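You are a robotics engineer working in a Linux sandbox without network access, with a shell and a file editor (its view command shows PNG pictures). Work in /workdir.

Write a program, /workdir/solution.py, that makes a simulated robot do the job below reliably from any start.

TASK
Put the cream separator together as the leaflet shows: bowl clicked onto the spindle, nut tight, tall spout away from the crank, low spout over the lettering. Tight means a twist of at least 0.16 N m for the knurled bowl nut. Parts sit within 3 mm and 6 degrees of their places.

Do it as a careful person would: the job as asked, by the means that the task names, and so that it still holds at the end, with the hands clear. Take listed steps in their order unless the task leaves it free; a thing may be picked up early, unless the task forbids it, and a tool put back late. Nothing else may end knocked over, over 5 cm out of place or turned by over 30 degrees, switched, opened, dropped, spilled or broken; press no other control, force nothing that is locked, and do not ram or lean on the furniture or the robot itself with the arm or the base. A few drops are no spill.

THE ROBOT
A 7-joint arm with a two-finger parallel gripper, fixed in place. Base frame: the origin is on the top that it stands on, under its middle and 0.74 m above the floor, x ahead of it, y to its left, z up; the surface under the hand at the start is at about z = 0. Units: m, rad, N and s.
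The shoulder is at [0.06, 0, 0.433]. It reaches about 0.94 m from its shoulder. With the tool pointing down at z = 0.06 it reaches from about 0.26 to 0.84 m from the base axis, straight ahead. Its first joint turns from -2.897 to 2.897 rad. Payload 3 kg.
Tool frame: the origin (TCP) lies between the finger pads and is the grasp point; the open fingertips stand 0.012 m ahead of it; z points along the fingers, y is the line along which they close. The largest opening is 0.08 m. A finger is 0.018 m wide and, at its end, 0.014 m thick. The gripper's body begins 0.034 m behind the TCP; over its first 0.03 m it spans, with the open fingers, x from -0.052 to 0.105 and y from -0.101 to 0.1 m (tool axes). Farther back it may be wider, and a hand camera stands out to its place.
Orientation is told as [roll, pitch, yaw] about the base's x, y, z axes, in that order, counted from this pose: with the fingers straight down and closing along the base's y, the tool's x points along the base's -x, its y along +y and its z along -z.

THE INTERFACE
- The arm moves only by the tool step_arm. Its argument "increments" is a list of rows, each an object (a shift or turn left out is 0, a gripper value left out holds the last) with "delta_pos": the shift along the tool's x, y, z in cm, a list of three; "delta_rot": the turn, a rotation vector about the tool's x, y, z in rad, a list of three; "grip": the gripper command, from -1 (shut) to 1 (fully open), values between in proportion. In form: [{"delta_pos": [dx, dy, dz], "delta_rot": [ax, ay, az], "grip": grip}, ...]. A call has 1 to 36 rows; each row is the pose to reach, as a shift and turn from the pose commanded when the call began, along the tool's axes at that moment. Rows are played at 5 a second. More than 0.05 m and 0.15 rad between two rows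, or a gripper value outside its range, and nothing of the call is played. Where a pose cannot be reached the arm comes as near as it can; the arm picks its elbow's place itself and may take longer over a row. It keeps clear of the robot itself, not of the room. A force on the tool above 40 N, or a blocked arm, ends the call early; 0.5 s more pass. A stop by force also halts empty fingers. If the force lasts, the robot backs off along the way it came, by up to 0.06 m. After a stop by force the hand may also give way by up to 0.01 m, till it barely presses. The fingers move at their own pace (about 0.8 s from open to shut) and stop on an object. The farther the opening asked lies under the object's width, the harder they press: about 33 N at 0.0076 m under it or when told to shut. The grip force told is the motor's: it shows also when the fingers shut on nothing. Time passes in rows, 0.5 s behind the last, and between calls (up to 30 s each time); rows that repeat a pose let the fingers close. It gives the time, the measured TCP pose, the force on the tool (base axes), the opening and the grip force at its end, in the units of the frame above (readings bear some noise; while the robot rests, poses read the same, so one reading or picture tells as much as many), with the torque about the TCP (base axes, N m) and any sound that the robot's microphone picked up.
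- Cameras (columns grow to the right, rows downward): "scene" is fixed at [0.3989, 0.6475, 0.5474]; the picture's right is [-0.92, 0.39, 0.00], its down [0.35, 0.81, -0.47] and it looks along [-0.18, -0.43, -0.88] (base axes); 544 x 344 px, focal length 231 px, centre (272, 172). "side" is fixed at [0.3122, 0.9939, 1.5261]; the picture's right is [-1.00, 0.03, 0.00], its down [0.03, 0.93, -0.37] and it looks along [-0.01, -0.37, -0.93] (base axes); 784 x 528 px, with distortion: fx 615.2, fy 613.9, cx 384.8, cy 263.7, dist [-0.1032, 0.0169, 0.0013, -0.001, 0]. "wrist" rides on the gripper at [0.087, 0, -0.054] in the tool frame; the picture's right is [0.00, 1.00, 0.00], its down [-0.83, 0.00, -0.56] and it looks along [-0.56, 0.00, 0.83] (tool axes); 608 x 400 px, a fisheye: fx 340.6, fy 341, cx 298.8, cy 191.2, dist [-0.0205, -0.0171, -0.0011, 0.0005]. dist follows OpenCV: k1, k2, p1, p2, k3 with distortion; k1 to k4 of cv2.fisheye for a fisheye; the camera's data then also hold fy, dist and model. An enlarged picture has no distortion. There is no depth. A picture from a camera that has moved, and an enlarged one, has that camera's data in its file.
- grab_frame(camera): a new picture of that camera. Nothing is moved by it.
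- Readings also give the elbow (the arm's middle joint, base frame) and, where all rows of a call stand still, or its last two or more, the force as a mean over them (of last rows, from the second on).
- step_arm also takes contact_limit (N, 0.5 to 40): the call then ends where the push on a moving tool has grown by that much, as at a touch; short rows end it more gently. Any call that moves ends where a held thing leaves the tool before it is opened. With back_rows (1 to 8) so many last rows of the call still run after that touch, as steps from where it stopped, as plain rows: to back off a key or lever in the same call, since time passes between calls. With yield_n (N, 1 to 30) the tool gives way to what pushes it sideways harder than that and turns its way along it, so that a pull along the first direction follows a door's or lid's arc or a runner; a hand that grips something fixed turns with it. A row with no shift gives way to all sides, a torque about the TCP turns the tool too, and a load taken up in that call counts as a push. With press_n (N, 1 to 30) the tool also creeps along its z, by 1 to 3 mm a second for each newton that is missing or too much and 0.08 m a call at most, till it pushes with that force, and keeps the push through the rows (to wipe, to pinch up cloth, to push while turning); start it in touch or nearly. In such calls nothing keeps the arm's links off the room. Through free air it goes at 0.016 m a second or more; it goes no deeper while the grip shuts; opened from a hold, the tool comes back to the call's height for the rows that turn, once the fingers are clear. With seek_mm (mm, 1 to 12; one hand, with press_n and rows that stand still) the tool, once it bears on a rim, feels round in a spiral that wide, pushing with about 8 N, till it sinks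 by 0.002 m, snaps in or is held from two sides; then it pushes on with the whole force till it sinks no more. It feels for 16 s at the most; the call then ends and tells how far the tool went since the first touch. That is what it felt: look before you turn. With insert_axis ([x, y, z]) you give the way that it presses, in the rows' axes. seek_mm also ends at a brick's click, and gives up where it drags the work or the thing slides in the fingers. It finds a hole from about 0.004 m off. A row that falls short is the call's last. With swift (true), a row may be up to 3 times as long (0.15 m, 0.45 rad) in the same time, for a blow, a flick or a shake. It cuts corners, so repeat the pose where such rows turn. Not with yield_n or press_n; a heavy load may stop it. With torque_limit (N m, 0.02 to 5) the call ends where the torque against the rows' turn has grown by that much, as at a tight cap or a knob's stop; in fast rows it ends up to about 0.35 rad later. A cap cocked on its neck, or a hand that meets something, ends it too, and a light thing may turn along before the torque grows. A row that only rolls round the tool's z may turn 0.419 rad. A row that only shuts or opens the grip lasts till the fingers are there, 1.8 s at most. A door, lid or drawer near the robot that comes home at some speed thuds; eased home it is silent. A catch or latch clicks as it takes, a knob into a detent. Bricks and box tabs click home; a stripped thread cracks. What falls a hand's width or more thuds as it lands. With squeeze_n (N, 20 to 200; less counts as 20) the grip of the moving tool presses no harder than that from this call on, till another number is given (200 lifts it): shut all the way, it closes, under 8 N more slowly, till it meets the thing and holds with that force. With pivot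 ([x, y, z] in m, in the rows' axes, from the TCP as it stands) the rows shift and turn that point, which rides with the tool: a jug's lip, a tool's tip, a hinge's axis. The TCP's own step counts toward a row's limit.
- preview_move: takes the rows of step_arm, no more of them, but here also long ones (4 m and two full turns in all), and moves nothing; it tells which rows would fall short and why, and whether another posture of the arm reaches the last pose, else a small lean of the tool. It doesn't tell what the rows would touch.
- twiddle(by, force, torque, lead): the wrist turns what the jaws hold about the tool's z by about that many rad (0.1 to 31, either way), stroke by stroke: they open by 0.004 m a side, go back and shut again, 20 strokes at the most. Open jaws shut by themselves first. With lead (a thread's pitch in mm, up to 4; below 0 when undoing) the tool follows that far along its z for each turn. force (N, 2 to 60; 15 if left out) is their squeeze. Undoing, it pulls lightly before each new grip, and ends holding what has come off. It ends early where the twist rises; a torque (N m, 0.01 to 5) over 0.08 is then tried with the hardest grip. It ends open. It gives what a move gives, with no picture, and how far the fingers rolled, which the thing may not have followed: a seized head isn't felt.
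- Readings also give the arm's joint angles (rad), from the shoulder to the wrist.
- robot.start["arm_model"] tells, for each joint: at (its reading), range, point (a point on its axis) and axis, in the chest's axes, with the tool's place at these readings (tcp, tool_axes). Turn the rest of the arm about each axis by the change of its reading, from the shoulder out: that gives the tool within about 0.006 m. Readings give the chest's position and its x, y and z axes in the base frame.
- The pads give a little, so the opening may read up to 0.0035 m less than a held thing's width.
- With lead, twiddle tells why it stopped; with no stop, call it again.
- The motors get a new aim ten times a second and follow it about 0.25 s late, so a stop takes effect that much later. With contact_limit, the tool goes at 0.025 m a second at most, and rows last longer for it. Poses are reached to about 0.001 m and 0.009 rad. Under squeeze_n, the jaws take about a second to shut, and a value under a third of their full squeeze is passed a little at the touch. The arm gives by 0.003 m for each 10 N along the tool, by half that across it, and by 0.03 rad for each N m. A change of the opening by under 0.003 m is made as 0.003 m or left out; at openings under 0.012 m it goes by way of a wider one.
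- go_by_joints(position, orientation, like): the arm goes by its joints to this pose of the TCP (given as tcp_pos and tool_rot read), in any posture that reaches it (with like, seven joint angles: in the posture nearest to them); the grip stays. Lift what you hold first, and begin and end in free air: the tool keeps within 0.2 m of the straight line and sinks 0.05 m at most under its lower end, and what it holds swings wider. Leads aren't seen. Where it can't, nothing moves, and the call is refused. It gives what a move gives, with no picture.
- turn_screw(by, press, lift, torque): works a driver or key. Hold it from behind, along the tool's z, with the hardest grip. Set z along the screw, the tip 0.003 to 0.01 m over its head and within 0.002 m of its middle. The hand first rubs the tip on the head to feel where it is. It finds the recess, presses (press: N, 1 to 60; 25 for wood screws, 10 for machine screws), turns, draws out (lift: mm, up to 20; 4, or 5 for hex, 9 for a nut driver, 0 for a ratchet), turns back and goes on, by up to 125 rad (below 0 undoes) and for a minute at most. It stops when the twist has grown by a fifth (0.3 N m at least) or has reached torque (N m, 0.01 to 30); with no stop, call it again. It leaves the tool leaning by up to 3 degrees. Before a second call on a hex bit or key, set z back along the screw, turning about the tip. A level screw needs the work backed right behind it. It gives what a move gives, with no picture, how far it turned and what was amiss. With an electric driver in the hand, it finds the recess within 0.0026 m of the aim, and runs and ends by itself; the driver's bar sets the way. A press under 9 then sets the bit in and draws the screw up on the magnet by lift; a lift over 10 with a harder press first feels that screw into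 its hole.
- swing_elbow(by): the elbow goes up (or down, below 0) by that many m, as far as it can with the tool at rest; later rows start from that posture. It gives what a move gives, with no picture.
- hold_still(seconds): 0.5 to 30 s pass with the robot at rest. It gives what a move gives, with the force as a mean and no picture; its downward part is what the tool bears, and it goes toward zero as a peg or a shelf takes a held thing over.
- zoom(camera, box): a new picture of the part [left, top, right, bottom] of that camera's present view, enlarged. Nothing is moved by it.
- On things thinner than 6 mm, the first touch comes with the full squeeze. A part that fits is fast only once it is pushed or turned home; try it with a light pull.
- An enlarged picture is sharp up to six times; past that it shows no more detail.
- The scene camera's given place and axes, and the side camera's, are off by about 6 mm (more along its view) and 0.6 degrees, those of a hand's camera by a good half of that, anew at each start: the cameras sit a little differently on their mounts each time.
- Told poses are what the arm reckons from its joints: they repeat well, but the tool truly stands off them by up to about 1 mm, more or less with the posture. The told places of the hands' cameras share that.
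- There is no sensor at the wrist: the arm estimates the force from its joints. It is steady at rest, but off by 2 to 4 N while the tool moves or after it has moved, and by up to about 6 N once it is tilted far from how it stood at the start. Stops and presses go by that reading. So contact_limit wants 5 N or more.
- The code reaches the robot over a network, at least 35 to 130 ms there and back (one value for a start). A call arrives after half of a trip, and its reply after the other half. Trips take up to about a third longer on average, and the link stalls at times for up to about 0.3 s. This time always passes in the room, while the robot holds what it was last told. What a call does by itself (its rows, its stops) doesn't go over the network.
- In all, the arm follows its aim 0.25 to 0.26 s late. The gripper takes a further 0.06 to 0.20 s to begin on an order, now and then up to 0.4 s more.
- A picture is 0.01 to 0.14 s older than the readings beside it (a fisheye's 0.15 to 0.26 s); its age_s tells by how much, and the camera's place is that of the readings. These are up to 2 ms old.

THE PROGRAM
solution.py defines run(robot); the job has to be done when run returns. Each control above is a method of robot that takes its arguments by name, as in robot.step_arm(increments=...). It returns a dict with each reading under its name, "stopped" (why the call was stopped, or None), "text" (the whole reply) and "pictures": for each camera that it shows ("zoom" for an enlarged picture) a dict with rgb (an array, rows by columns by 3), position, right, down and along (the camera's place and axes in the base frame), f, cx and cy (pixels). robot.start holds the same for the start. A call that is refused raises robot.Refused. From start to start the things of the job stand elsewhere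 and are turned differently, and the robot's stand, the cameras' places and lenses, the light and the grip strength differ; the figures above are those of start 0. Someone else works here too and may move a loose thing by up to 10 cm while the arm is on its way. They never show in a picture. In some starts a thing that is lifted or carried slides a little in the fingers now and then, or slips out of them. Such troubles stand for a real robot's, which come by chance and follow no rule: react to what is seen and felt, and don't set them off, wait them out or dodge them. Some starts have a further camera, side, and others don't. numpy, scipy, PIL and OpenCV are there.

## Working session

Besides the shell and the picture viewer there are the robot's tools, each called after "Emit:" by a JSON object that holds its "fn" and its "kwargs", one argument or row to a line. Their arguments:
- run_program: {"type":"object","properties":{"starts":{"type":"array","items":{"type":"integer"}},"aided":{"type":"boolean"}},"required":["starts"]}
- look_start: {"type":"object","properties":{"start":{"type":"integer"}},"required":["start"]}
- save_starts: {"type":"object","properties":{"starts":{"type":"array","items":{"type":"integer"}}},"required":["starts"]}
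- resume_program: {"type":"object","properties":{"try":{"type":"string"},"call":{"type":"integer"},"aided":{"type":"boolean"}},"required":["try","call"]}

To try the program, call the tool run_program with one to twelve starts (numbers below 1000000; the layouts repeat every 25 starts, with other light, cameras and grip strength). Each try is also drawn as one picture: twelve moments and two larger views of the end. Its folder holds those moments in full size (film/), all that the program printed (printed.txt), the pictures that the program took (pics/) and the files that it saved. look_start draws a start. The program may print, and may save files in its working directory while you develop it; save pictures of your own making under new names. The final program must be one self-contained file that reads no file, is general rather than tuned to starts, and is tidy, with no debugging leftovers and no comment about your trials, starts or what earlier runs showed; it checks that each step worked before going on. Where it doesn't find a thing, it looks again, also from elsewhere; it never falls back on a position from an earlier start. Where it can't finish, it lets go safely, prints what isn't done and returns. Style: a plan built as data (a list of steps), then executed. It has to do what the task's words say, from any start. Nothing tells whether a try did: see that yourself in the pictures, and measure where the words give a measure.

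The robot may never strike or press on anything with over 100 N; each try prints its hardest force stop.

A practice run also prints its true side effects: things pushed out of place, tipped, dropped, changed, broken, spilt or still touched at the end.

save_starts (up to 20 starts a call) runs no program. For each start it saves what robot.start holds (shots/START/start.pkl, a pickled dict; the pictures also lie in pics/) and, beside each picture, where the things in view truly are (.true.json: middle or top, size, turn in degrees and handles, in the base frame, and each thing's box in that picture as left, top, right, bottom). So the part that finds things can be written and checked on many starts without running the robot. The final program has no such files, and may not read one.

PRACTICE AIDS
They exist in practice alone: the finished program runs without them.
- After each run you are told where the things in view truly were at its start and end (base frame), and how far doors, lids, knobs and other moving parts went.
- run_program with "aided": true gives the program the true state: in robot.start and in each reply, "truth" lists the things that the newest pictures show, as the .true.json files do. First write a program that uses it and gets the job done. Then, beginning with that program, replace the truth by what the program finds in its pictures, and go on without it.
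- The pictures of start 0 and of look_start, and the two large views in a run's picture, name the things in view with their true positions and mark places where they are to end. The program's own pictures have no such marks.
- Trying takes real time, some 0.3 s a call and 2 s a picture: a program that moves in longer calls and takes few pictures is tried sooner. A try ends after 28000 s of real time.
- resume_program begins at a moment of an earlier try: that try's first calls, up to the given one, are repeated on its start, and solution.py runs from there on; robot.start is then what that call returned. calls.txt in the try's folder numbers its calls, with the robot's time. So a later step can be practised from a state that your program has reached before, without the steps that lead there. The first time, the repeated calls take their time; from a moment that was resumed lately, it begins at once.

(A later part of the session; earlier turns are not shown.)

```bash
cd /workdir; cat src/h_plan.py src/i_grasp.py
```

```text
# ---------------------------------------------------------------- the plan

@dataclass(frozen=True)
class Grip:
    """Where the pads bear on a part, in mm: at one of the `heights` on its axis, or on a wall `out` from it."""
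    heights: tuple
    width: float
    depths: tuple            # how far ahead of the TCP that place may lie
    lean: float = 15.0       # the most that the fingers may lean from the part's axis, in degrees
    least: float = 0.0       # and the least
    out: float = 0.0
    flare: float = 0.0       # how far the faces that they bear on lean from that axis, in degrees
    skew: float = 0.0        # how far askew the pads may come onto the lying part, which they turn as they close
    plays: tuple = (8, 4)    # room left for each pad on the way in
    slack: float = 3.0       # and on the way out
    feel: float = 0.0        # how much deeper the fingers go, to a touch
    force: float = 200.0     # the most that they squeeze with, in N


@dataclass(frozen=True)
class Step:
    """One picture of the leaflet: a part, what it is centred on, and its foot's height (mm) above the mat."""
    name: str
    shape: Shape
    onto: Shape
    seat: float
    entry: float             # its foot's height where it first meets the others
    slide: float = 0.0       # how far above its seat it may be let go
    nests: bool = False      # whether its foot goes into a rim, rather than over a stem or down a hole
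    yaw: float = None        # degrees from the crank, for a spout
    finish: str = None       # what fastens it
    travel: float = 0.0      # and how much farther down that takes it


PLAN = [
    Step("bowl bottom", BOWL, HOUSING, 96.5, 125, finish="click", travel=1.5),
    Step("distributor", DISTRIBUTOR, BOWL, 102.3, 222.5, slide=75),
    *(Step(f"disc {k + 1}", DISC, BOWL, 112 + 10 * k, 222.5, slide=70) for k in range(6)),
    Step("top disc", TOP_DISC, BOWL, 172, 222.5, slide=30),
    Step("hood", HOOD, BOWL, 102.3, 222.5, slide=10),
    Step("nut", NUT, BOWL, 210.2, 223.5, finish="tighten", travel=13.3),
    Step("tall spout", TALL_SPOUT, HOUSING, 118.3, 226, nests=True, yaw=180),
    Step("low spout", LOW_SPOUT, TALL_SPOUT, 198.2, 226, nests=True, yaw=-90),
    Step("float chamber", CHAMBER, LOW_SPOUT, 232.2, 240, nests=True),
    Step("float", FLOAT, CHAMBER, 242.2, 272, slide=2),
    Step("tank", TANK, CHAMBER, 262.5, 272, nests=True),
    Step("stopper", STOPPER, TANK, 273.7, 289, slide=4),
]
TORQUE, PITCH = 0.25, 2      # of the nut, in N m and mm
SQUAT = DISTRIBUTOR, DISC, TOP_DISC, NUT, FLOAT      # these fall back on their feet when let go at a slant

GRIPS = {
    BOWL: [Grip((100, 60, 80, 40), 15.8, (2,), lean=135, plays=(10, 4))],
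    DISTRIBUTOR: [Grip((19.5,), 26, (8,)), Grip((1,), 54, (3, 7), lean=180, least=75), Grip((22.5,), 26, (9,), lean=45, least=30)],
    DISC: [Grip((21.5,), 26, (9.2,)), Grip((1,), 58, (3, 7), lean=180, least=75), Grip((23.5,), 26, (9.2,), lean=30, least=30)],
    TOP_DISC: [Grip((22,), 26, (9,)), Grip((1,), 58, (3, 7), lean=180, least=75), Grip((24,), 26, (9.2,), lean=30, least=30)],
    HOOD: [Grip((104.2,), 32, (8.7,)), Grip((69, 45, 20), 68, (7,), lean=135, plays=(6, 4))],
    NUT: [Grip((8,), 31, (6, 2, 9), lean=105)],
    TALL_SPOUT: [Grip((80,), 4, (5,), out=47.9, plays=(8, 4, 2.2), slack=2.2), Grip((82,), 4, (7,), lean=60, least=30, out=47.9, slack=2.2)],
    LOW_SPOUT: [Grip((33,), 4, (4,), out=47.9), Grip((34,), 4, (6,), lean=60, least=30, out=47.9)],
    CHAMBER: [Grip((29,), 58, (3,)), Grip((31,), 58, (7,), lean=75, least=30)],
    FLOAT: [Grip((20,), 12, (7, 10), lean=45, plays=(8, 4, 1.6), slack=1.6), Grip((5.5,), 44, (3, 7), lean=180, least=75)],
    TANK: [Grip((60,), 4, (4,), out=62.5, flare=7.1), Grip((61,), 4, (6,), lean=60, least=30, out=62.5, flare=7.1)],
    STOPPER: [Grip((70, 75), 22, (3, 6, 9), lean=135, plays=(6, 4)), Grip((46, 25), 9.6, (8.5,), lean=135, plays=(6, 4), slack=10),
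              Grip((44, 36, 28, 20, 12), 9.6, (8.5,), lean=120, least=60, skew=60, plays=(4,), slack=10),
              Grip((70,), 19.7, (18.3,), lean=0, flare=90, plays=(4.5,), feel=3, force=20),
              Grip((70,), 20.5, (18.3,), lean=105, flare=77, plays=(5,), feel=3, force=20),
              Grip((73,), 24.8, (3, 6, 9), lean=135, out=1.4, flare=25, plays=(4,)),
              Grip((75,), 24.4, (3, 6, 9), lean=135, out=5, flare=45, plays=(4,))],
}


# ---------------------------------------------------------------- choosing how to hold

COLUMN = np.r_[0, 0.008, 0.018, np.arange(0.03, 0.36, 0.03)]
STEEPEST = math.radians(62)


def squared_up(thing):
    """A round thing's pose spun so that its x axis lies the way it leans."""
    if not thing.shape.round:
        return thing
    axis = thing.pose.axis
    return thing.at(Pose(thing.pose.p, turn(UP * bearing(axis)) @ turn([0, thing.pose.tilt, 0])))


@dataclass
class Hold:
    """The tool's pose in a part's axes before and after the fingers close, the gaps to go
    in with, to close on and to leave with, and a cost for being less than ideal."""
    shape: Shape
    grip: Grip
    first: Pose
    pose: Pose
    opening: float
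    width: float
    release: float
    cost: float


@lru_cache
def holds(shape):
    found, spins = [], [upright([0, 0, 0], yaw) for yaw in circle(24)]
    for rank, grip in enumerate(GRIPS[shape]):
        leans = [math.radians(lean) for lean in np.arange(-grip.lean, grip.lean + 1, 15) if abs(lean) >= grip.least]
        sides = (1, -1) if grip.out or grip.flare else (0,)
        for lean, height, depth, side in itertools.product(leans, grip.heights, grip.depths, sides):
            R = turn([-side * math.radians(grip.flare), 0, 0]) @ turn([0, lean, 0]) @ TOOL_DOWN
            pose = Pose(([0, side * grip.out, height] - depth * R[:, 2]) * MM, R)
            if shape.round and room(Thing(hand((grip.width + 4) * MM), pose), [Thing(shape, Pose())]) < MM / 2:
                continue
            for tight, play in enumerate(grip.plays):
                gaps = np.minimum(grip.width + 2 * np.array([play, 0, grip.slack]), 80) * MM
                cost = 3 * angle_between(R[:, 2], -UP) + 2 * (rank + tight) + 0.3 * (grip.depths.index(depth) + grip.heights.index(height))
                found += [Hold(shape, grip, spin @ pose, spin @ pose, *gaps, cost) for spin in spins]
    return found


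def askew(part, hold):
    """That hold on a lying part, with the pads coming in turned about the vertical by various angles."""
    up = UP @ part.pose.R
    if abs(hold.pose.R[:, 1] @ up) < 0.05:
        for angle in np.radians(np.arange(-hold.grip.skew, hold.grip.skew + 1, 7.5)):
            opening = hold.opening + hold.width * (1 / math.cos(angle) - 1) + 0.018 * abs(math.tan(angle))
            first = hold.pose.turned(up * angle, hold.pose(UP * hold.grip.depths[0] * MM))
            yield replace(hold, first=first, opening=opening, cost=hold.cost + 2 * abs(angle))


def holds_on(part):
    """The holds in which the fingers point down at the part as it now rests."""
    plain = [hold for hold in holds(part.shape) if downward(part.pose, hold)]
    return [way for hold in plain for way in (askew(part, hold) if hold.grip.skew else [hold])]


def downward(pose, hold, steepest=STEEPEST):
    """Whether the fingers point down well enough when they so hold a part at that pose."""
    return -pose.R[2] @ hold.pose.axis > math.cos(steepest)


def way_in(part, hold):
    """The last stretch of the hand's way to that hold: down or, for a wall, into the part's mouth."""
    return -0.022 * (part.pose.axis if hold.grip.out > 20 else UP)


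def room_to_enter(gripper, way, others, rises):
    return min(room(gripper.shifted(-way), others, rises), room(gripper.shifted(-way / 2), others), room(gripper, others))


def hover(part, hold):
    """The tool's pose straight above the way in to that hold, with the fingers clear of the part."""
    tool = (part.pose @ hold.first).shifted(-way_in(part, hold))
    return tool.shifted(UP * (part.cloud[:, 2].max() + 0.045 - tool.p[2]))


def between(first, last, step):
    return np.linspace(first, last, 2 + int(abs(last - first).max() / step))


def waypoints(postures, step=0.3):
    """Few postures along the given ones, the first left out and none farther than a step from the one before."""
    fine = [joints for first, last in zip(postures, postures[1:]) for joints in between(first, last, 0.1)[1:]]
    kept = [postures[0]]
    for joints, following in zip(fine, fine[1:] + [np.inf]):
        if abs(following - kept[-1]).max() > step:
            kept.append(joints)
    return kept[1:]


def crowding(clearance):
    return (max(0, 0.014 - clearance) / 0.004) ** 2 if clearance > 1.5 * MM else np.inf


def cheapest(options, cost_of, good):
    """The least (cost, result) among the options, each a (least possible cost, ...) tuple."""
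    best = np.inf, None
    for least, *option in sorted(options, key=lambda option: option[0]):
        if least >= best[0]:
            break
        cost, result = cost_of(*option, best[0] - least)
        if least + cost < best[0]:
            best = least + cost, result
        if best[0] < least + good:
            break
    return best


@dataclass
class Berth:
    """The poses in which a part may be set down, how far above them it may be let go,
    and the steepest that the fingers may then stand."""
    poses: list
    slide: float = 0.0
    steepest: float = STEEPEST

    def poses_for(self, hold, count=None):
        """Those that suit the hold; a squat part that is to lean is spun so that the pads are level."""
        poses = self.poses[:count]
        if hold.shape in SQUAT and poses and poses[0].tilt > 0.1:
            spins = [upright([0, 0, 0], side * math.pi / 2 - bearing(hold.pose.R[:, 1])) for side in (1, -1)]
            poses = [pose @ spin for pose in poses for spin in spins]
        return [pose for pose in poses if downward(pose, hold, self.steepest)]


class Planner:
    """Finds tool poses that the arm can reach and that keep the hand clear."""

    def __init__(self, kinematics, scene):
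        self.kinematics, self.scene = kinematics, scene
        self.tried = []                      # tool poses that have been tried in the present step
        self.shunned = []                    # things from which a part is being cleared away

    def awkwardness(self, tool):
        """A quick guess at how much the wrist is strained."""
        outward = heading(self.kinematics.azimuth(tool.p))
        level = swing(tool.axis, -UP) @ tool.R @ TOOL_DOWN
        roll = abs(wrap(bearing(level[:, 0]) - bearing(outward) - math.pi / 4))
        return 0.1 * roll + 3 * max(0, roll - 2.2) + 1.5 * angle_between(tool.axis, -UP) ** 2

    def forearm_room(self, joints, *without):
        return room(self.kinematics.forearm(joints), self.scene.things(self.scene.pedestal, *without), ample=0.05)

    def strain(self, tool, part):
        """The cost of the arm's posture, there and a little above."""
        postures = [self.kinematics.solve(tool)]
        while postures[-1] is not None and len(postures) < 3:
            postures.append(self.kinematics.solve(tool.shifted(UP * 0.05 * len(postures)), postures[-1]))
        if postures[-1] is None:
            return np.inf
        joints, clearance = postures[0], min(self.forearm_room(posture, part) + 0.006 * k for k, posture in enumerate(postures))
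        if clearance < 0.02:
            return np.inf
        margin = np.minimum(joints - self.kinematics.low, self.kinematics.high - joints)[[4, 5, 6]].min()
        return 8 * max(0, 0.4 - margin) + 2 * abs(joints[2]) + 10 * max(map(self.kinematics.cramp, postures)) + 100 * (0.05 - clearance)

    def load_room(self, joints, load):
        """How far the load, given in tool axes, is from everything at that posture."""
        pose = self.kinematics.forward(joints)[0]
        return min(min(self.scene.height(swept.sketch), room(swept, self.scene.things()))
                   for swept in (thing.at(pose @ thing.pose) for thing in load))

    def is_clear(self, first, last, load, by_joints):
        """Whether arm and load keep clear of everything between two postures."""
        scene = self.scene
        for k, joints in enumerate(between(first, last, 0.1)):
            if by_joints:
                arm = min(self.forearm_room(joints, scene.mast), self.forearm_room(joints) + (0.01 if k > 1 else 0.1))
            else:
                arm = room(Thing(WRIST, self.kinematics.forward(joints)[0]), scene.things(scene.pedestal))
            if arm < 0.018 or self.load_room(joints, load) < 0.018:
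                return False
        return True

    def step_up(self, pose, joints, load, free):
        """The tool's pose and the posture a little higher: straight up or, if `free` and that
        has no room or makes the arm writhe, leaning outward and to the side with most room."""
        def reached(pose):
            higher = self.kinematics.solve(pose, joints)
            if higher is not None and abs(higher[2]) < max(0.35, abs(joints[2]) + 0.05) and self.forearm_room(higher) > 0.01 and (
                    abs(higher - joints).max() < 0.3 or self.is_clear(joints, higher, load, True)):
                return pose, higher

        if pose.p[2] > 0.66:
            return None
        straight, outward = reached(pose.shifted(UP * 0.025)), self.kinematics.azimuth(pose.p)
        if not free or straight and self.load_room(straight[1], load) > MM:
            return straight
        for rise, aside in ((0.025, 0.012), (0.008, 0.025)):
            leaning = [pose.turned(heading(outward + math.pi / 2) * lean, pose.p).shifted(UP * rise) for lean in (0, 0.07, 0.14)]
            options = filter(None, (reached(at.shifted(aside * heading(outward + angle))) for at in leaning for angle in circle(6)))
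            clearance, best = max(((self.load_room(option[1], load), option) for option in options),
                                  key=lambda pair: pair[0], default=(0, None))
            if clearance > 0.004 or straight:
                return best if clearance > 0.004 else straight
        return None

    def route(self, start, joints, goal, load, by_joints):
        """The postures up from the start and from the goal, as far as the lowest clear way between them."""
        last = self.kinematics.solve(goal)
        if last is None or self.forearm_room(last) < 0.01:
            return None
        columns, tops = ([joints], [last]), {0: start, 1: goal}
        while not self.is_clear(columns[0][-1], columns[1][-1], load, by_joints):
            for side in sorted(tops, key=lambda side: tops[side].p[2]):
                if higher := self.step_up(tops.pop(side), columns[side][-1], load, by_joints):
                    tops[side] = higher[0]
                    columns[side].append(higher[1])
                    break
            else:
                return None
        return columns

    def may_descend(self, top, joints, bottom):
        """Whether the forearm, from this posture at the top, stays clear on the way to the bottom."""
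        for share in np.linspace(0, 1, 5):
            joints = self.kinematics.solve(bottom.shifted((top.p - bottom.p) * (1 - share)), joints)
            if joints is None or self.forearm_room(joints) < 0.014:
                return False
        return True

    def in_sight(self, part, hold):
        """Whether the hand's camera sees the part while the hand hovers to take it so."""
        points, eye = thinned(part.cloud, 20), hover(part, hold)(EYE)
        hidden = [other.hides(points, eye) for other in self.scene.things(part) if norm(other.middle - eye) < other.shape.radius + 0.15]
        return np.any(hidden, 0).mean() < 0.4

    def may_slide(self, part, goal):
        """Whether the part can slide to that pose without running into anything."""
        others = self.scene.things(part)
        enough = min(0, room(part, others)) - 4 * MM
        stations = (part.at(partway(part.pose, goal, share)) for share in np.linspace(1, 0.1, 10))
        return all(self.scene.height(at.sketch) > -4 * MM and room(at, others) > enough for at in stations)

    def pick_cost(self, part, hold, limit=np.inf):
        tool, way, others = part.pose @ hold.first, way_in(part, hold), self.scene.things(part)
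        gripper, tries = Thing(hand(hold.opening), tool), sum(apart(tool, old) < 0.04 for old in self.tried)
        if tries > 3 or self.scene.height(gripper.sketch) < MM or room_to_enter(gripper, way, [part], COLUMN[:6]) < MM:
            return np.inf
        if hold.grip.skew and not self.may_slide(part, tool @ hold.pose.inverse):
            return np.inf
        cost = crowding(room_to_enter(gripper, way, others, COLUMN)) + 5 * tries
        return cost + self.strain(tool, part) + 3 * (not self.in_sight(part, hold)) if cost < limit else np.inf

    def place(self, part, hold, berth, least=-MM):
        """The cost of the best way to set a part so held in the berth, and the part's pose at release."""
        others, needed = self.scene.things(part), min(3, hold.grip.slack) * MM

        def cost_of(pose, limit):
            rise = 0.0
            while True:
                gripper = Thing(hand(hold.release), (pose @ hold.pose).shifted(UP * rise))
                clearance = self.scene.height(gripper.sketch) + MM
                if clearance + berth.slide < least:
                    break
                clearance = min(clearance, room(gripper, others, COLUMN[:8]))
                if clearance > needed or rise >= berth.slide:
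                    break
                rise = min(berth.slide, rise + needed - clearance + MM)
            if clearance < least:
                return np.inf, None
            cost = crowding(clearance + 0.004) + 20 * rise
            return cost + (self.strain(gripper.pose, part) if cost < limit else 0), pose.shifted(UP * rise)

        return cheapest([(self.awkwardness(pose @ hold.pose), pose) for pose in berth.poses_for(hold)], cost_of, 0.3 + 20 * berth.slide)

    def grasp(self, part, berth):
        """The best hold for taking the part to the berth, or None."""
        def cost_of(hold, limit):
            cost = self.pick_cost(part, hold, limit)
            return cost + (self.place(part, hold, berth, MM)[0] if cost < limit else 0), hold

        options = [(hold.cost + self.awkwardness(part.pose @ hold.first), hold) for hold in holds_on(part) if berth.poses_for(hold, 1)]
        return cheapest(options, cost_of, 1.0 + 20 * berth.slide)[1]

    def way_out(self, part, gripper):
        """The sideways shift, if any is needed, after which the part comes up from under its neighbours."""
        others, rises = self.scene.things(part), np.arange(0.004, 0.2, 0.006)
        enough = min(2 * MM, room(part, others) - MM)

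        def cost_of(shift, limit):
            stations = [UP * 0.002 + shift * k for k in (0.33, 0.67, 1)]
            clearance = min(room(part.shifted(shift), others, rises), room(gripper.shifted(shift), others, COLUMN),
                            *(room(thing.shifted(by), others) + MM for by in stations for thing in (part, gripper)))
            return max(0, 0.005 - clearance), shift

        if room(part, others, rises) > enough:
            return np.zeros(3)
        shifts = [length * heading(angle) for length in (0, 0.01, 0.02, 0.03, 0.045) for angle in circle(12 if length else 1)]
        return cheapest([(0.02 * norm(shift), shift) for shift in shifts], cost_of, 1e-6)[1]

    def free_spots(self, part):
        """A few places with room round them, each wholly on the mat or wholly off it."""
        scene = self.scene
        spots = scene.spots(scene.mat.pose([0, 0.06, 0]), 0.36, 0.18, 0.02)
        spots = spots[abs(scene.mat.pose.inverse(spots)[:, 1] - MAT.bounds[1][1]) > part.shape.radius]
        brink = np.maximum(0, -0.04 - scene.mat.pose.inverse(spots)[:, 1])
        others = np.concatenate([thinned(thing.cloud, 400) for thing in scene.things(part)])
        free = np.array([norm((others - spot)[:, :2]).min() for spot in spots])
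        worth = np.minimum(free, 0.13) - 0.3 * (abs(norm(spots) - 0.5) + brink) - 0.05 * norm(spots - part.middle) + spots[:, 2]
        for other in (*self.shunned, scene.mast, *scene.leaflets):
            worth -= (2 if other in self.shunned else 0.4) * np.maximum(0, 0.28 - norm((spots - other.middle)[:, :2]))
        best = []
        for spot in spots[np.argsort(-worth)]:
            if len(best) < 4 and all(norm(spot - other) > 0.06 for other in best):
                best.append(spot)
        return best

    def berths(self, part, seat=None):
        """Where to take the part, best first: to its seat, to stand free, or to lie where it is easier to take."""
        def clear(tilt, spot):
            poses = [resting(part.shape, tilt, yaw).shifted(spot) for yaw in self.kinematics.azimuth(spot) + circle(12)]
            return [pose for pose in poses if room(part.at(pose), self.scene.things(part), COLUMN[:7]) > 0.01]

        if seat:
            yield seat
        spots, onward = self.free_spots(part), seat
        for tilt in () if part.shape is STOPPER else (0, 0.6, 0.85) if part.shape in SQUAT else (0,):
            onward = Berth([pose for spot in spots[:2] for pose in clear(tilt, spot)], 0.008)
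            yield onward
        if part.pose.tilt > 1 and part.shape.round or part.shape is STOPPER:
            for spot in spots:
                poses = clear(max(part.shape.rests[:2]), spot)[::2]
                yield Berth([pose for pose in poses if not onward or self.grasp(part.at(pose), onward)], 0.008)

    def within_reach(self, part, limit=np.inf):
        return any(self.pick_cost(part, hold) < limit for hold in holds_on(part))

    def shut_in_by(self, coming):
        """The loose parts that could no longer be taken with ease once that one is on the stack."""
        def ease(part, *added):
            planner = Planner(self.kinematics, copy(self.scene))
            planner.scene.loose = [*self.scene.loose_like(HOLDER), *added]
            return cheapest([(0, hold) for hold in holds_on(part)], lambda hold, limit: (planner.pick_cost(part, hold, limit), hold), 8)[0]

        return [part for part in self.scene.loose if part.shape in GRIPS and part.shape is not coming.shape
                and norm((part.middle - coming.middle)[:2]) < 0.25 and (later := ease(part, coming)) > 8 and ease(part) < later - 4]

    def any_grasp(self, part, seat):
        if self.within_reach(part):
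            return next(filter(None, (self.grasp(part, berth) for berth in self.berths(part, seat))), None)

    def in_the_way(self, part, seat):
        """The neighbours of a part that can't be taken, those first whose going would free it."""
        def rank(other):
            self.scene.loose.remove(other)
            freed = self.any_grasp(part, seat)
            self.scene.loose.append(other)
            return not freed, other.distance(part.cloud).min()

        return sorted([other for other in self.scene.loose if other.shape in GRIPS and other.shape is not part.shape
                       and other.distance(part.cloud).min() < 0.12], key=rank)

    def pusher(self, part, push):
        """The tool's pose from which the shut fingers can make that push, or None."""
        scene, way, others = self.scene, unit(push), self.scene.things(part)
        for lift, lean, yaw in itertools.product((0.002, 0.012), (0, -0.2, 0.2), circle(4)):
            R = turn(way * lean) @ turn(UP * (bearing(way) + yaw)) @ TOOL_DOWN
            tips = Thing(Shape(*hand(0).solids[:2]), Pose(R=R)).sketch
            level = part.cloud[:, 2].min() + lift
            met = part.cloud[part.cloud[:, 2] > level + 0.003]
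            if not len(met):
                break
            behind = met[met @ way < (met @ way).min() + 0.003].mean(0) - way * ((tips @ way).max() + 0.008)
            start = Thing(hand(0), Pose([*behind[:2], level - tips[:, 2].min()], R))
            track = [start.shifted((push + 0.008 * way) * share) for share in np.linspace(0, 1, 5)]
            if (all(scene.height(at.sketch) > MM and room(at, others, COLUMN) > 3 * MM for at in track)
                    and all(self.strain(at.pose, part) < 4 for at in track[::4])):
                return start.pose
        return None

    def shove(self, part):
        """The tool's first and last pose for a push after which the part could be taken, or None."""
        def cost_of(push, limit):
            start = self.may_slide(part, part.pose.shifted(push)) and self.pusher(part, push)
            self.scene.loose.remove(part)
            freed = start and self.within_reach(part.shifted(push), 5)
            self.scene.loose.append(part)
            return (0, (start, start.shifted(push + 0.008 * unit(push)))) if freed else (np.inf, None)

        pushes = [length * heading(bearing(part.pose.axis) + angle) for length in (0.03, 0.05, 0.075, 0.1, 0.13) for angle in circle(36)]
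        return cheapest([(norm(push) + 0.05 * abs(np.cross(unit(push), part.pose.axis)[2]), push) for push in pushes], cost_of, 1)[1]
```

```bash
cd /workdir; cat src/e_kin.py src/f_arm.py src/g_scene.py
```

```text
# ---------------------------------------------------------------- the arm

class Kinematics:
    """The arm's joints as told at the start, for judging reach and posture."""

    def __init__(self, start):
        model = start["arm_model"]
        chest = Pose(start["chest position"], np.array(start["chest axes"]).T)
        self.zero = np.array(model["at"])
        self.low, self.high = np.array(model["range"]).T
        self.points = chest(model["point"])
        self.axes = unit(model["axis"]) @ chest.R.T
        self.tool = tool_pose(start)

    def forward(self, joints):
        """The tool's pose, and each joint's point and axis."""
        link, points, axes = Pose(), [], []
        for point, axis, angle in zip(self.points, self.axes, joints - self.zero):
            points.append(link(point))
            axes.append(link.R @ axis)
            link = link @ Pose().turned(axis * angle, point)
        return link @ self.tool, np.array(points), np.array(axes)

    def forearm(self, joints):
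        _, points, axes = self.forward(joints)
        return Thing(FOREARM, Pose(points[5], np.array([np.cross(axes[4], axes[5]), axes[5], -axes[4]]).T))

    def cramp(self, joints):
        """Above zero where the elbow is nearly folded or the wrist nearly straight: there the arm, left to itself, writhes."""
        return max(0, joints[3] - self.high[3] + 0.22) + max(0, 0.25 - joints[5]) + 5 * max(0, abs(joints[2]) - 0.9)

    def azimuth(self, point):
        return bearing(point - self.points[0])

    def solve(self, goal, joints=None, margin=0.05):
        """Joint angles that reach the goal with the elbow up, or None."""
        if joints is None:
            azimuth = self.azimuth(goal.p - 0.15 * goal.axis)
            level = swing(goal.axis, -UP) @ goal.R @ TOOL_DOWN
            middle = (self.low[6] + self.high[6]) / 2
            roll = middle + wrap(azimuth - bearing(level[:, 0]) - middle)
            joints = np.array([azimuth - 0.05, 0.3, 0.05, 2.0, 0.0, 0.9, roll])
        low, high = self.low + margin, self.high - margin
        low[3], high[3] = 0.65, self.high[3] - 0.008
        for _ in range(40):
            tool, points, axes = self.forward(joints)
            error = np.r_[goal.p - tool.p, 0.3 * turn_of(goal.R @ tool.R.T)]
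            if norm(error) < 4e-4:
                return joints
            freedom = np.array([1, 1, 0.25, 1, 1, 1, 1.0])
            for _ in range(2):
                J = np.c_[np.cross(axes, tool.p - points), 0.3 * axes].T * freedom
                step = freedom * (J.T @ np.linalg.solve(J @ J.T + 2e-5 * np.eye(6), error))
                freedom[(joints >= high) & (step > 0) | (joints <= low) & (step < 0)] = 0
            joints = np.clip(joints + step / max(1, abs(step).max() / 0.4), low, high)
        return None


def tool_pose(reading):
    return Pose(reading["tcp_pos"], Rotation.from_euler("xyz", reading["tool_rot"]).as_matrix() @ TOOL_DOWN)


SHORT = "it fell short"


class Arm:
    """The robot's controls, in terms of poses in the base frame."""

    def __init__(self, robot):
        self.robot, self.reading = robot, robot.start
        self.kinematics = Kinematics(robot.start)
        picture = robot.start["pictures"]["wrist"]
        self.lens = Lens(picture)
        self.mount = self.pose.inverse @ told_camera(picture)
        self.correction = Pose()             # from the camera's told place to its true one
        self.aim = self.pose                 # the pose last commanded, from which rows count
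        self.closed_on = 0.0
        self.heard_click = False

    @property
    def pose(self):
        return tool_pose(self.reading)

    @property
    def here(self):
        """The aim, moved to where the tool is, which may have given way to something."""
        return Pose(self.pose.p, self.aim.R)

    @property
    def gap(self):
        return self.reading["finger_gap"]

    @property
    def joints(self):
        return np.array(self.reading["joint angles"])

    def do(self, control, aim=None, **arguments):
        """Calls a control that is to end at the aim; gives the reason if it was stopped."""
        self.reading = getattr(self.robot, control)(**arguments)
        self.heard_click |= bool(re.search("^heard.*(snap|click)", self.reading["text"], re.MULTILINE))
        if aim is None or self.reading["stopped"]:
            self.aim = self.pose
        elif aim is self.aim or "yield_n" in arguments:
            self.aim = aim
        else:
            self.aim = self.pose if apart(aim, self.pose) > 0.004 else partway(aim, self.pose, 0.5)
        return self.reading["stopped"]

    def glide(self, *goals, pace=0.04, **options):
        """Moves the tool along straight lines through the goals, by at most `pace` a row."""
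        path, last = [], self.here
        for goal in goals:
            count = 1 + int(max(norm(goal.p - last.p) / pace, norm(turn_of(goal.R @ last.R.T)) / 0.14))
            path += [partway(last, goal, k / count) for k in range(1, count + 1)]
            last = goal
        while path:
            steps = [self.aim.inverse @ pose for pose in path[:18]]
            rows = [{"delta_pos": (100 * step.p).tolist(), "delta_rot": turn_of(step.R).tolist()} for step in steps]
            aim, path = path[len(rows) - 1], path[len(rows):]
            if self.do("step_arm", aim, increments=rows, **options) or apart(aim, self.pose) > 0.008:
                return self.reading["stopped"] or SHORT
        return None

    def swing_to(self, joints):
        """Goes through free air to that posture."""
        goal = self.kinematics.forward(joints)[0]
        orientation = Rotation.from_matrix(goal.R @ TOOL_DOWN).as_euler("xyz")
        return self.do("go_by_joints", goal, position=goal.p.tolist(), orientation=orientation.tolist(), like=joints.tolist())

    def travel(self, goal):
        """Goes to a pose high above everything; says whether it is within reach."""
        joints = self.kinematics.solve(goal)
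        try:
            return joints is not None and not self.swing_to(joints)
        except self.robot.Refused:
            return False

    def set_gap(self, gap, **options):
        return self.do("step_arm", self.aim, increments=[{"grip": float(np.clip(gap / 0.04 - 1, -1, 1))}], **options)

    def close(self, force):
        if self.set_gap(0, squeeze_n=force):
            self.glide(self.aim.shifted(UP * MM))
            self.set_gap(0)
        self.closed_on = self.gap

    @property
    def gripping(self):
        return self.gap > max(MM, 0.6 * self.closed_on) and self.reading["finger_force"] > 3

    def aimed(self, point, distance, yaw, tilt=0.0, off=0.5):
        """The tool pose whose camera has the point at that distance, `off` rad from the fingers' direction."""
        R = turn(UP * yaw) @ turn([0, tilt, 0]) @ TOOL_DOWN
        return Pose(point - R @ (distance * np.array([-math.sin(off), 0, math.cos(off)]) + self.mount.p), R)

    def look(self, points=None, border=0.0):
        """A view from the hand once it has settled: all of it, or enlarged round the points."""
        time.sleep(0.4)
        if points is None:
            picture = self.robot.grab_frame(camera="wrist")["pictures"]["wrist"]
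        else:
            q = (self.pose @ self.mount @ self.correction).inverse(np.reshape(points, (-1, 3)))
            uv = self.lens.pixels(q)
            half = max(50, np.ptp(uv, axis=0).max() / 2 + border / norm(q).mean() * self.lens.focal[0])
            middle = np.clip((uv.min(0) + uv.max(0)) / 2, 50, self.lens.size - 50)
            box = np.clip([middle - half, middle + half], 0, self.lens.size).astype(int)
            picture = self.robot.zoom(camera="wrist", box=box.ravel().tolist())["pictures"]["zoom"]
        return View(picture, self.correction, Thing(Shape(*hand(self.gap).solids[:7]), self.pose))


# ---------------------------------------------------------------- the scene

ASTRIDE = 0.24               # about the tilt of a part that stands across the mat's edge


def grid(centre, half_x, half_y, step):
    xs, ys = (np.arange(-half, half + step / 2, step) for half in (half_x, half_y))
    return centre(np.stack(np.meshgrid(xs, ys, [0.0]), -1).reshape(-1, 3))


def housing_in(view):
    """The best fit of the housing among the red places of the view."""
    spots = grid(Pose(UP * 0.01), 0.8, 0.8, 0.006)
    cups = spots + 0.1 * UP
    red = view.within(view.pixels(cups)) & (norm(view.lookup(view.tint, cups) - RED) < 0.4)
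    guesses = distinct(scan(HOUSING, 0, circle(24), view, spots[red], 0.004), 4)
    return max((fit(guess, [view], spread(0.004, 0.006, 0.015, 0.1)) for guess in guesses), key=lambda t: t.score, default=None)


def calibrate(housing, views, pad_views):
    """The camera's offset on its mount, and the housing's pose, on which all views agree."""
    doubt = np.r_[[0.004] * 3, [0.007] * 3, 0.02, 0.02, 0.001, 0.1]

    def matched(thing, view, off, error):
        alone = fit(thing, [view], off)
        points, uv, normals, weight = edge_matches(alone, view, 0.5 * MM)
        return view, thing, alone.pose.inverse(points), uv, normals * weight[:, None] * view.scale(thing.middle) / error

    def unpack(x):
        x = x * doubt
        return Pose(x[:3], turn(x[3:6])), upright([*(housing.pose.p[:2] + x[6:8]), 0.01 + x[8]], housing.pose.yaw + x[9])

    def misses(x):
        correction, pose = unpack(x)
        rows = [x]
        for view, thing, points, uv, normals in matches:
            points = (pose if thing is housing else thing.pose)(points)
            rows.append(((view.lens.pixels((view.told @ correction).inverse(points)) - uv) * normals).sum(1))
        return np.concatenate(rows)

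    matches = [matched(housing, view, spread(0.006, 0.005, 0.015, 0.03), 2 * MM) for view in views]
    rough = least_squares(misses, np.zeros(10)).x
    for view in pad_views:
        view.camera, view.gripper = view.told @ unpack(rough)[0], Thing(PADS, view.gripper.pose)
        matches.append(matched(view.gripper, view, spread(0.001, 0.001, 0.003, 0.003), 0.6 * MM))
    correction, pose = unpack(least_squares(misses, rough).x)
    return correction, Thing(HOUSING, pose)


def overlap(a, b):
    """Whether two things would take up the same room."""
    return norm(a.middle - b.middle) < a.shape.radius + b.shape.radius and (
        min(a.distance(b.cloud).min(), b.distance(a.cloud).min()) < -6 * MM or norm(a.middle - b.middle) < 0.015)


def borrowed(thing, view, known):
    """The share of the thing's edges that the view shows in front of known things, whose own they may be."""
    points = view.outline(thing, most=100)[0]
    behind = 2 * points - view.camera.p
    hidden = [other.hides(behind, view.camera.p) for other in known if other.shape is not HOLDER]
    return np.any(hidden, 0).mean() if len(points) else 1.0


def views_of(thing, views, others):
    """Those of the views that show most of the thing."""
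    return [view for view in views if view.shows(thinned(thing.cloud, 60), others).mean() > 0.8]


class Scene:
    """What is known of the things on the table."""

    def __init__(self, housing):
        self.mat = Thing(MAT, housing.pose)
        self.pedestal, self.mast = Thing(PEDESTAL, Pose()), Thing(MAST, Pose())
        self.leaflets = []
        self.stack = [housing]
        self.loose = []
        self.mirages = []                    # finds that a closer look did not bear out

    def things(self, *without):
        return [thing for thing in [self.pedestal, self.mast, *self.leaflets, *self.stack, *self.loose] if thing not in without]

    def spots(self, centre, half_x, half_y, step=0.003):
        """Places round the centre where something could rest, on the mat or the table."""
        spots = grid(Pose([*centre[:2], self.mat.pose.p[2]], self.mat.pose.R), half_x, half_y, step)
        spots[self.inset(spots) < -MM, 2] -= 0.01
        return spots

    def inset(self, points):
        """How far inside the mat's edge the points are; below zero outside it."""
        q, (low, high) = self.mat.pose.inverse(points), MAT.bounds
        return np.minimum(q - low, high - q)[:, :2].min(1)

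    def grounded(self, thing, view):
        """The thing stood straight if nothing could tilt it, and slid along the line of sight till it rests."""
        ray = thing.middle - view.camera.p
        over_mat = self.inset(thing.sketch) > 0
        if thing.pose.tilt < 0.2 and over_mat.all() == over_mat.any():
            thing = thing.at(thing.pose.turned(turn_of(swing(thing.pose.axis, UP)), thing.middle))
        for _ in range(2):
            thing = thing.shifted(-ray / ray[2] * np.clip(self.height(thing.cloud), -0.01, 0.01))
        return thing

    def search(self, shape, count, views, spots):
        """Up to `count` things of this shape on the spots, apart from those known."""
        known, fits, found = self.stack + self.loose, [], []
        for thing in known:
            if thing.shape is not HOLDER:
                spots = spots[norm((spots - thing.middle)[:, :2]) > 0.02]
        brink = spots[abs(self.inset(spots)) < 0.6 * shape.radius]
        for tilt, places in [(shape.rests[0], spots), (ASTRIDE, brink), *((tilt, spots) for tilt in shape.rests[1:])]:
            yaws = circle(30) if tilt % math.pi else circle(24)[:6] if shape is HOLDER else [0]
            seen_in = {guess: view for view in views for guess in scan(shape, tilt, yaws, view, places, 2 * MM)}
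            for guess in distinct(seen_in, count + 3):
                view, showing = seen_in[guess], views_of(guess, views, known)
                thing = fit(guess, [view], spread(0.003, 0.003, 0.12, 0.2), known)
                if shape in SPOUTS and thing.score > 0.4:
                    thing = best_spin(thing, [view], known)
                if len(showing) > 1:
                    thing = fit(thing, showing, spread(0.002, 0.003, 0.08, 0.05), known)
                thing.score -= (max(0, colour_miss(thing, [view], known) - 0.2) + (0.15 if tilt > 2 else 0)
                                + 0.6 * max(0, borrowed(thing, view, known + self.leaflets) - 0.3))
                thing.score -= 0.15 * self.doubted(thing)
                fits.append(self.grounded(thing, view))
            found = []
            for thing in sorted(fits, key=lambda t: -t.score):
                if len(found) < count and thing.score > 0.4 and not any(overlap(thing, other) for other in known + found):
                    found.append(thing)
            if len(found) == count and found[-1].score > 0.6:
                break
        return found

    def perches(self, centre, half):
        """Places round the centre, each on top of whatever stands there."""
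        def cells(points):
            return tuple(np.rint((points - centre)[:, :2] / 0.007).clip(-50, 50).astype(int).T)

        spots, tops = self.spots(centre, half, half), np.full((101, 101), -np.inf)
        for thing in self.stack + self.loose:
            np.maximum.at(tops, cells(thing.cloud), thing.cloud[:, 2])
        spots[:, 2] = np.maximum(spots[:, 2], tops[cells(spots)])
        return spots

    def rummage(self, shape, views, spots):
        """At most one thing of this shape that lies on one of the spots, at any slant."""
        known, fits = self.stack + self.loose, []
        for view in views:
            guesses = [guess for tilt in circle(24)[:13] for guess in scan(shape, tilt, circle(4 + int(26 * math.sin(tilt))), view, spots, 2 * MM)]
            for guess in distinct([guess for guess in guesses if all(norm(guess.middle - other.middle) > 0.015 for other in known)], 8):
                doubt = spread(0.002, 0.02, 0.12, 0.12)
                doubt[:3, :3] = doubt[:3, :3] @ swing(UP, guess.middle - view.camera.p).T
                thing = fit(fit(fit(guess, [view], doubt, known), views, doubt, known), views, doubt / 4, known)
                if shape in SPOUTS and thing.score > 0.4:
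                    thing = best_spin(thing, views, known)
                thing.score -= max(0, colour_miss(thing, views, known) - 0.2) + 0.15 * self.doubted(thing)
                thing.score -= 0.6 * max(0, borrowed(thing, view, self.leaflets) - 0.3)
                fits.append(thing)
        return distinct([thing for thing in fits if thing.score > 0.45 and not any(overlap(thing, other) for other in known)], 1)

    def take_stock(self, wanted, views, spots):
        """Forgets the loose things that are gone from their places, looks for those that are missing, and gives these."""
        for thing in list(self.loose):
            near = views_of(thing, views, self.things(thing))
            if near and max(fit(thing, [view], spread(0.003, 0.002, 0.04, 0.04)).score for view in near) < 0.36:
                self.loose.remove(thing)
        old = len(self.loose)
        for shape in (TANK, CHAMBER, LOW_SPOUT, TALL_SPOUT, DISC, TOP_DISC, DISTRIBUTOR, FLOAT, HOLDER, HOOD, BOWL, NUT, STOPPER):
            count = wanted.count(shape) - len(self.loose_like(shape))
            if count > 0:
                self.loose += self.search(shape, count, views, spots)
        return self.loose[old:]

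    def dismiss(self, thing):
        self.loose.remove(thing)
        self.mirages.append(thing)

    def doubted(self, thing):
        return any(other.shape is thing.shape and norm(other.middle - thing.middle) < 0.02 for other in self.mirages)

    def on_stack(self, thing):
        return norm((thing.middle - self.mat.pose.p)[:2]) < 0.05

    def update(self, old, new):
        self.loose[self.loose.index(old)] = new
        return new

    def loose_like(self, shape):
        return [thing for thing in self.loose if thing.shape is shape]

    def height(self, points):
        """How far the lowest of the points is above the mat or the table."""
        return min(self.mat.distance(points).min(), points[:, 2].min() - self.mat.pose.p[2] + 0.01)


def boxed(points, low, high):
    for k in (2, 0, 1):
        points = points[(points[:, k] > low[k]) & (points[:, k] < high[k])]
    return points


def room(thing, others, rises=(0,), ample=0.025):
    """The least distance between the thing, raised by each of the rises, and the others."""
    corners = thing.pose(list(itertools.product(*np.transpose(thing.shape.bounds))))
    low, high = corners.min(0) - ample, corners.max(0) + ample + UP * max(rises)
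    clouds = [other.cloud for other in others if (other.middle + other.shape.radius > low).all()
              and (other.middle - other.shape.radius < high).all()]
    points = boxed(np.concatenate(clouds + [np.zeros((0, 3))]), low, high)
    points = thing.pose.inverse(np.concatenate([points[points[:, 2] > low[2] + rise] - UP * rise for rise in rises]))
    low, high = thing.shape.bounds
    return thing.shape.distance(boxed(points, low - ample, high + ample)).min(initial=ample)
```

```bash
cd /workdir; grep -nE "^#?1(5[5-9]|6[0-9]|7[0-2]) |#1(5[5-9]|6[0-9]|7[0-2])\b" runs/031_start21/printed.txt | cut -c1-260 | head -40; cat dev/step.sh; cat dev/brief.sh; cat mk.sh
```

```text
208:    #156 step1  t331.6 p[-143.0 -38.8 240.2] e[-0.6 -0.9 0.1]r4 j-0.33,0.08 F[-0.1 -1.5 -0.3] g80.1/0 
209:    #157 step8  t333.9 p[-296.7 -61.0 244.7] e[-0.2 -1.2 -0.1]r4 j-0.45,0.18 F[-0.8 -0.2 -0.6] g80.1/0 
213:    #159 step1  t346.7 p[-296.4 -60.9 244.7] e[-0.5 -1.1 -0.1]r4 j-0.45,0.18 F[-0.9 0.5 -0.3] g0.0/31 
214:    #160 go_b0  t348.4 p[-254.5 -80.4 185.7] e[0.5 0.4 0.0]r4 j-0.29,0.09 F[0.5 0.1 -1.2] g0.0/31 
215:    #161 go_b0  t350.0 p[-197.0 -93.2 136.1] e[0.0 -0.2 0.2]r4 j-0.11,-0.01 F[0.3 -0.3 -0.6] g0.0/31 
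216:    #162 go_b0  t351.6 p[-122.8 -98.3 98.9] e[-0.8 -0.1 0.2]r4 j0.01,-0.07 F[-0.1 0.9 -1.2] g0.0/31 
217:    #163 go_b0  t352.5 p[-109.4 -98.3 93.8] e[-0.5 -0.3 -0.2]r2 j0.05,-0.10 F[0.8 -1.7 0.2] g0.0/31 
218:    #164 go_b0  t353.6 p[-109.6 -98.7 68.7] e[-0.1 -0.1 -0.3]r0 j0.02,-0.07 F[0.3 -0.5 0.3] g0.0/31 
219:    #165 step3  t354.8 p[-109.6 -98.7 43.4] e[-0.2 -0.1 -0.7]r2 j0.02,-0.08 F[0.0 0.8 0.6] g0.0/31 
220:    #166 step1 {'contact_limit': 6} t356.0 p[-109.9 -98.5 39.3] e[0.0 0.0 0.0]r0 j0.02,-0.08 F[-0.7 -0.4 -0.4] g0.0/31 stopped in row 1: touch
221:    #167 step1 {'contact_limit': 6} t357.0 p[-109.8 -99.8 38.2] e[0.0 0.0 0.0]r0 j0.01,-0.09 F[1.2 1.9 0.6] g0.3/0 stopped in row 1: the force on the tool passed its limit at 40 N (the readings are from after the stop)
222:    #168 step1 {'contact_limit': 6} t358.0 p[-109.3 -99.6 38.3] e[0.0 0.0 0.0]r0 j0.01,-0.09 F[-0.6 -0.1 1.3] g0.0/0 stopped in row 1: touch
223:    #169 step1  t359.0 p[-109.6 -99.6 67.8] e[0.2 -0.2 -0.5]r4 j0.02,-0.09 F[1.2 -1.6 -0.4] g0.0/0 
224:    #170 step1  t360.4 p[-109.2 -101.3 70.1] e[1.1 1.3 1.8]r11 j0.04,-0.09 F[1.7 3.1 3.4] g79.2/0 
225:    #171 go_b0  t362.1 p[-132.1 -98.8 151.7] e[-0.2 -0.1 0.0]r4 j0.03,-0.05 F[0.2 -1.2 -1.3] g79.5/0 
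226:    #172 go_b0  t363.6 p[-146.6 -77.1 241.4] e[0.1 0.2 -0.2]r4 j0.03,-0.03 F[0.8 0.4 -1.5] g79.5/0 
#!/bin/bash
# step.sh RUN K [N] : first N lines of step K
awk -v k="$2" '/^== /{on=($2==k)} on' /workdir/runs/$1/printed.txt | sed 's/ e\[[^]]*\]r[0-9]*//; s/ true tilt/ tt/' | head -${3:-40} | cut -c1-${4:-175}
#!/bin/bash
# brief.sh RUN... : troubles, force stops and odd things per run
for r in "$@"; do echo "#### $r"; awk '/^== /{step=$0; next} /^[a-z][a-z0-9 ]*: /||/Trouble|Error|Refused/||/exceed|blocked|heard|fell short|left the/{ if(step!=""){print step; step=""} print substr($0,1,230)}' runs/$r/printed.txt | uniq -c | sed 's/^ *1 //'; done
#!/bin/bash
# mk.sh STOP [RUN STEP] : dev build; prints the call number to resume at
cd /workdir; (cat src/*.py dev/hooks.py; echo "STOP=$1"; if [ -n "$2" ]; then echo "RESUME=('$2',$3)"; else echo "RESUME=None"; fi; [ -n "$HACK" ] && cat $HACK) > solution.py
python3 -c "import ast;ast.parse(open('solution.py').read())"
[ -n "$2" ] && grep "^== $3 " runs/$2/printed.txt; true
```

```bash
cd /workdir; sed -n '120,260p' runs/031_start21/printed.txt | sed 's/ e\[[^]]*\]r[0-9]*//; s/ true tilt/ tt/' | grep -v "^    #" | cut -c1-220 | head -60
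```

```text
  inspect@91: BOWL [-141.6 -68.1 42.6] tilt 106.5 yaw -96 s0.60 moved [-0.2 0.2 2.2]
  any_grasp (1.4s): None
  any_grasp (0.9s): None
  any_grasp (1.1s): None
  any_grasp (1.0s): None
  any_grasp (0.1s): None
  inspect@94: LOW_SPOUT [-289.5 -49.2 0.3] tilt 0.2 yaw 180 s0.84 moved [-0.5 0.4 -0.0]
  any_grasp (0.1s): None
  any_grasp (11.1s): DISC grip 0 z30 open 42 lean 15 tool tilt 15
  inspect@99: DISC [-224.0 -150.3 0.5] tilt 0.3 yaw -117 s0.85 moved [0.1 0.4 0.5]
  in_hand@104: DISC [-224.7 -150.2 40.3] tilt 0.5 yaw -118 s0.86 moved [1.2 -0.5 0.1]
  in_hand@110: DISC [257.8 13.5 41.5] tilt 34.5 yaw 67 s0.88 moved [0.3 0.2 0.5]
  look_round (24.1s): TANK [353.1 -22.5 0.0] tilt 0.0 yaw -133 s0.69 | CHAMBER [210.5 -56.4 0.0] tilt 0.0 yaw -141 s0.86 | HOLDER [209.3 90.9 0.0] tilt 0.0 yaw -90 s0.83 | DISC [300.8 80.0 27.8] tilt 0.4 yaw -164 s0.00 |
  park (115.7s): DISC [255.9 8.4 0.0] tilt 0.0 yaw -134 s0.69
  any_grasp (1.3s): None
  inspect@126: BOWL [-141.3 -68.2 42.5] tilt 106.5 yaw -96 s0.59 moved [-0.3 0.2 2.1]
  inspect@126: BOWL [-141.3 -68.2 42.5] tilt 106.6 yaw -96 s0.59 moved [-0.3 0.2 2.2]
  any_grasp (1.1s): None
  any_grasp (0.6s): None
  any_grasp (1.0s): None
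  any_grasp (0.2s): None
  inspect@129: LOW_SPOUT [-289.5 -49.3 0.4] tilt 0.2 yaw 180 s0.86 moved [0.1 0.1 0.1]
  any_grasp (0.2s): None
  any_grasp (10.9s): DISC grip 2 z31 open 42 lean 30 tool tilt 29
  inspect@132: DISC [-40.8 -173.5 0.5] tilt 0.0 yaw 111 s0.85 moved [-0.1 0.7 -0.2]
  in_hand@137: DISC [-40.9 -173.5 40.5] tilt 0.6 yaw 110 s0.78 moved [0.4 0.2 0.4]
  in_hand@143: DISC [145.1 -43.8 41.4] tilt 34.1 yaw 140 s0.86 moved [-0.1 -0.3 0.6]
  look_round (19.0s): CHAMBER [210.5 -56.4 0.0] tilt 0.0 yaw -141 s0.86 | DISC [45.3 -149.3 0.0] tilt 0.0 yaw -135 s0.75 | DISC [224.7 -148.9 0.0] tilt 0.0 yaw -135 s0.75 | DISC [126.5 -182.3 0.3] tilt 0.5 yaw -125 s0.69
  park (83.7s): DISC [148.7 -48.9 6.5] tilt 13.0 yaw -136 s0.76
  any_grasp (0.9s): None
  inspect@155: BOWL [-141.6 -67.9 42.5] tilt 106.5 yaw -96 s0.61 moved [-0.2 -0.6 2.2]
  any_grasp (1.1s): None
  any_grasp (0.7s): None
  any_grasp (0.1s): None
  inspect@158: LOW_SPOUT [-289.6 -49.4 0.4] tilt 0.3 yaw 180 s0.85 moved [0.1 -0.0 0.0]
  any_grasp (0.2s): None
  shove (10.7s): from [-109.6 -98.9 14.0] to [-118.5 -61.9 14.0]
  look_round (49.1s): BOWL [-135.0 -51.0 36.2] tilt 102.0 yaw -42 s0.54
bowl bottom: there was no room for the hand round it
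  any_grasp (11.4s): BOWL grip 0 z61 open 36 lean 75 tool tilt 31
  inspect@180: BOWL [-138.1 -51.3 40.3] tilt 106.1 yaw -92 s0.53 moved [2.4 -0.5 -0.3]
  inspect@180: BOWL [-138.1 -51.3 40.3] tilt 106.1 yaw -88 s0.51 moved [2.4 -0.5 -0.3]
  in_hand@185: BOWL [-137.6 -49.3 80.2] tilt 106.1 yaw -89 s0.56 moved [-1.6 -1.2 -0.2]
  in_hand@185: BOWL [-137.6 -49.6 80.2] tilt 106.1 yaw -81 s0.59 moved [-1.4 -1.0 -0.2]
  in_hand@189: BOWL [-139.9 58.1 65.0] tilt 105.9 yaw 71 s0.46 moved [-0.9 -0.5 0.0]
  in_hand@189: BOWL [-140.1 58.9 65.0] tilt 106.1 yaw 61 s0.46 moved [-1.5 -1.0 -0.2]
  park (99.1s): BOWL [-140.4 57.4 38.8] tilt 106.1 yaw 71 s0.00
  any_grasp (0.2s): BOWL grip 0 z41 open 36 lean 60 tool tilt 46
  inspect@199: BOWL [-141.5 57.5 39.7] tilt 105.9 yaw 71 s0.61 moved [0.6 -0.6 1.0]
```

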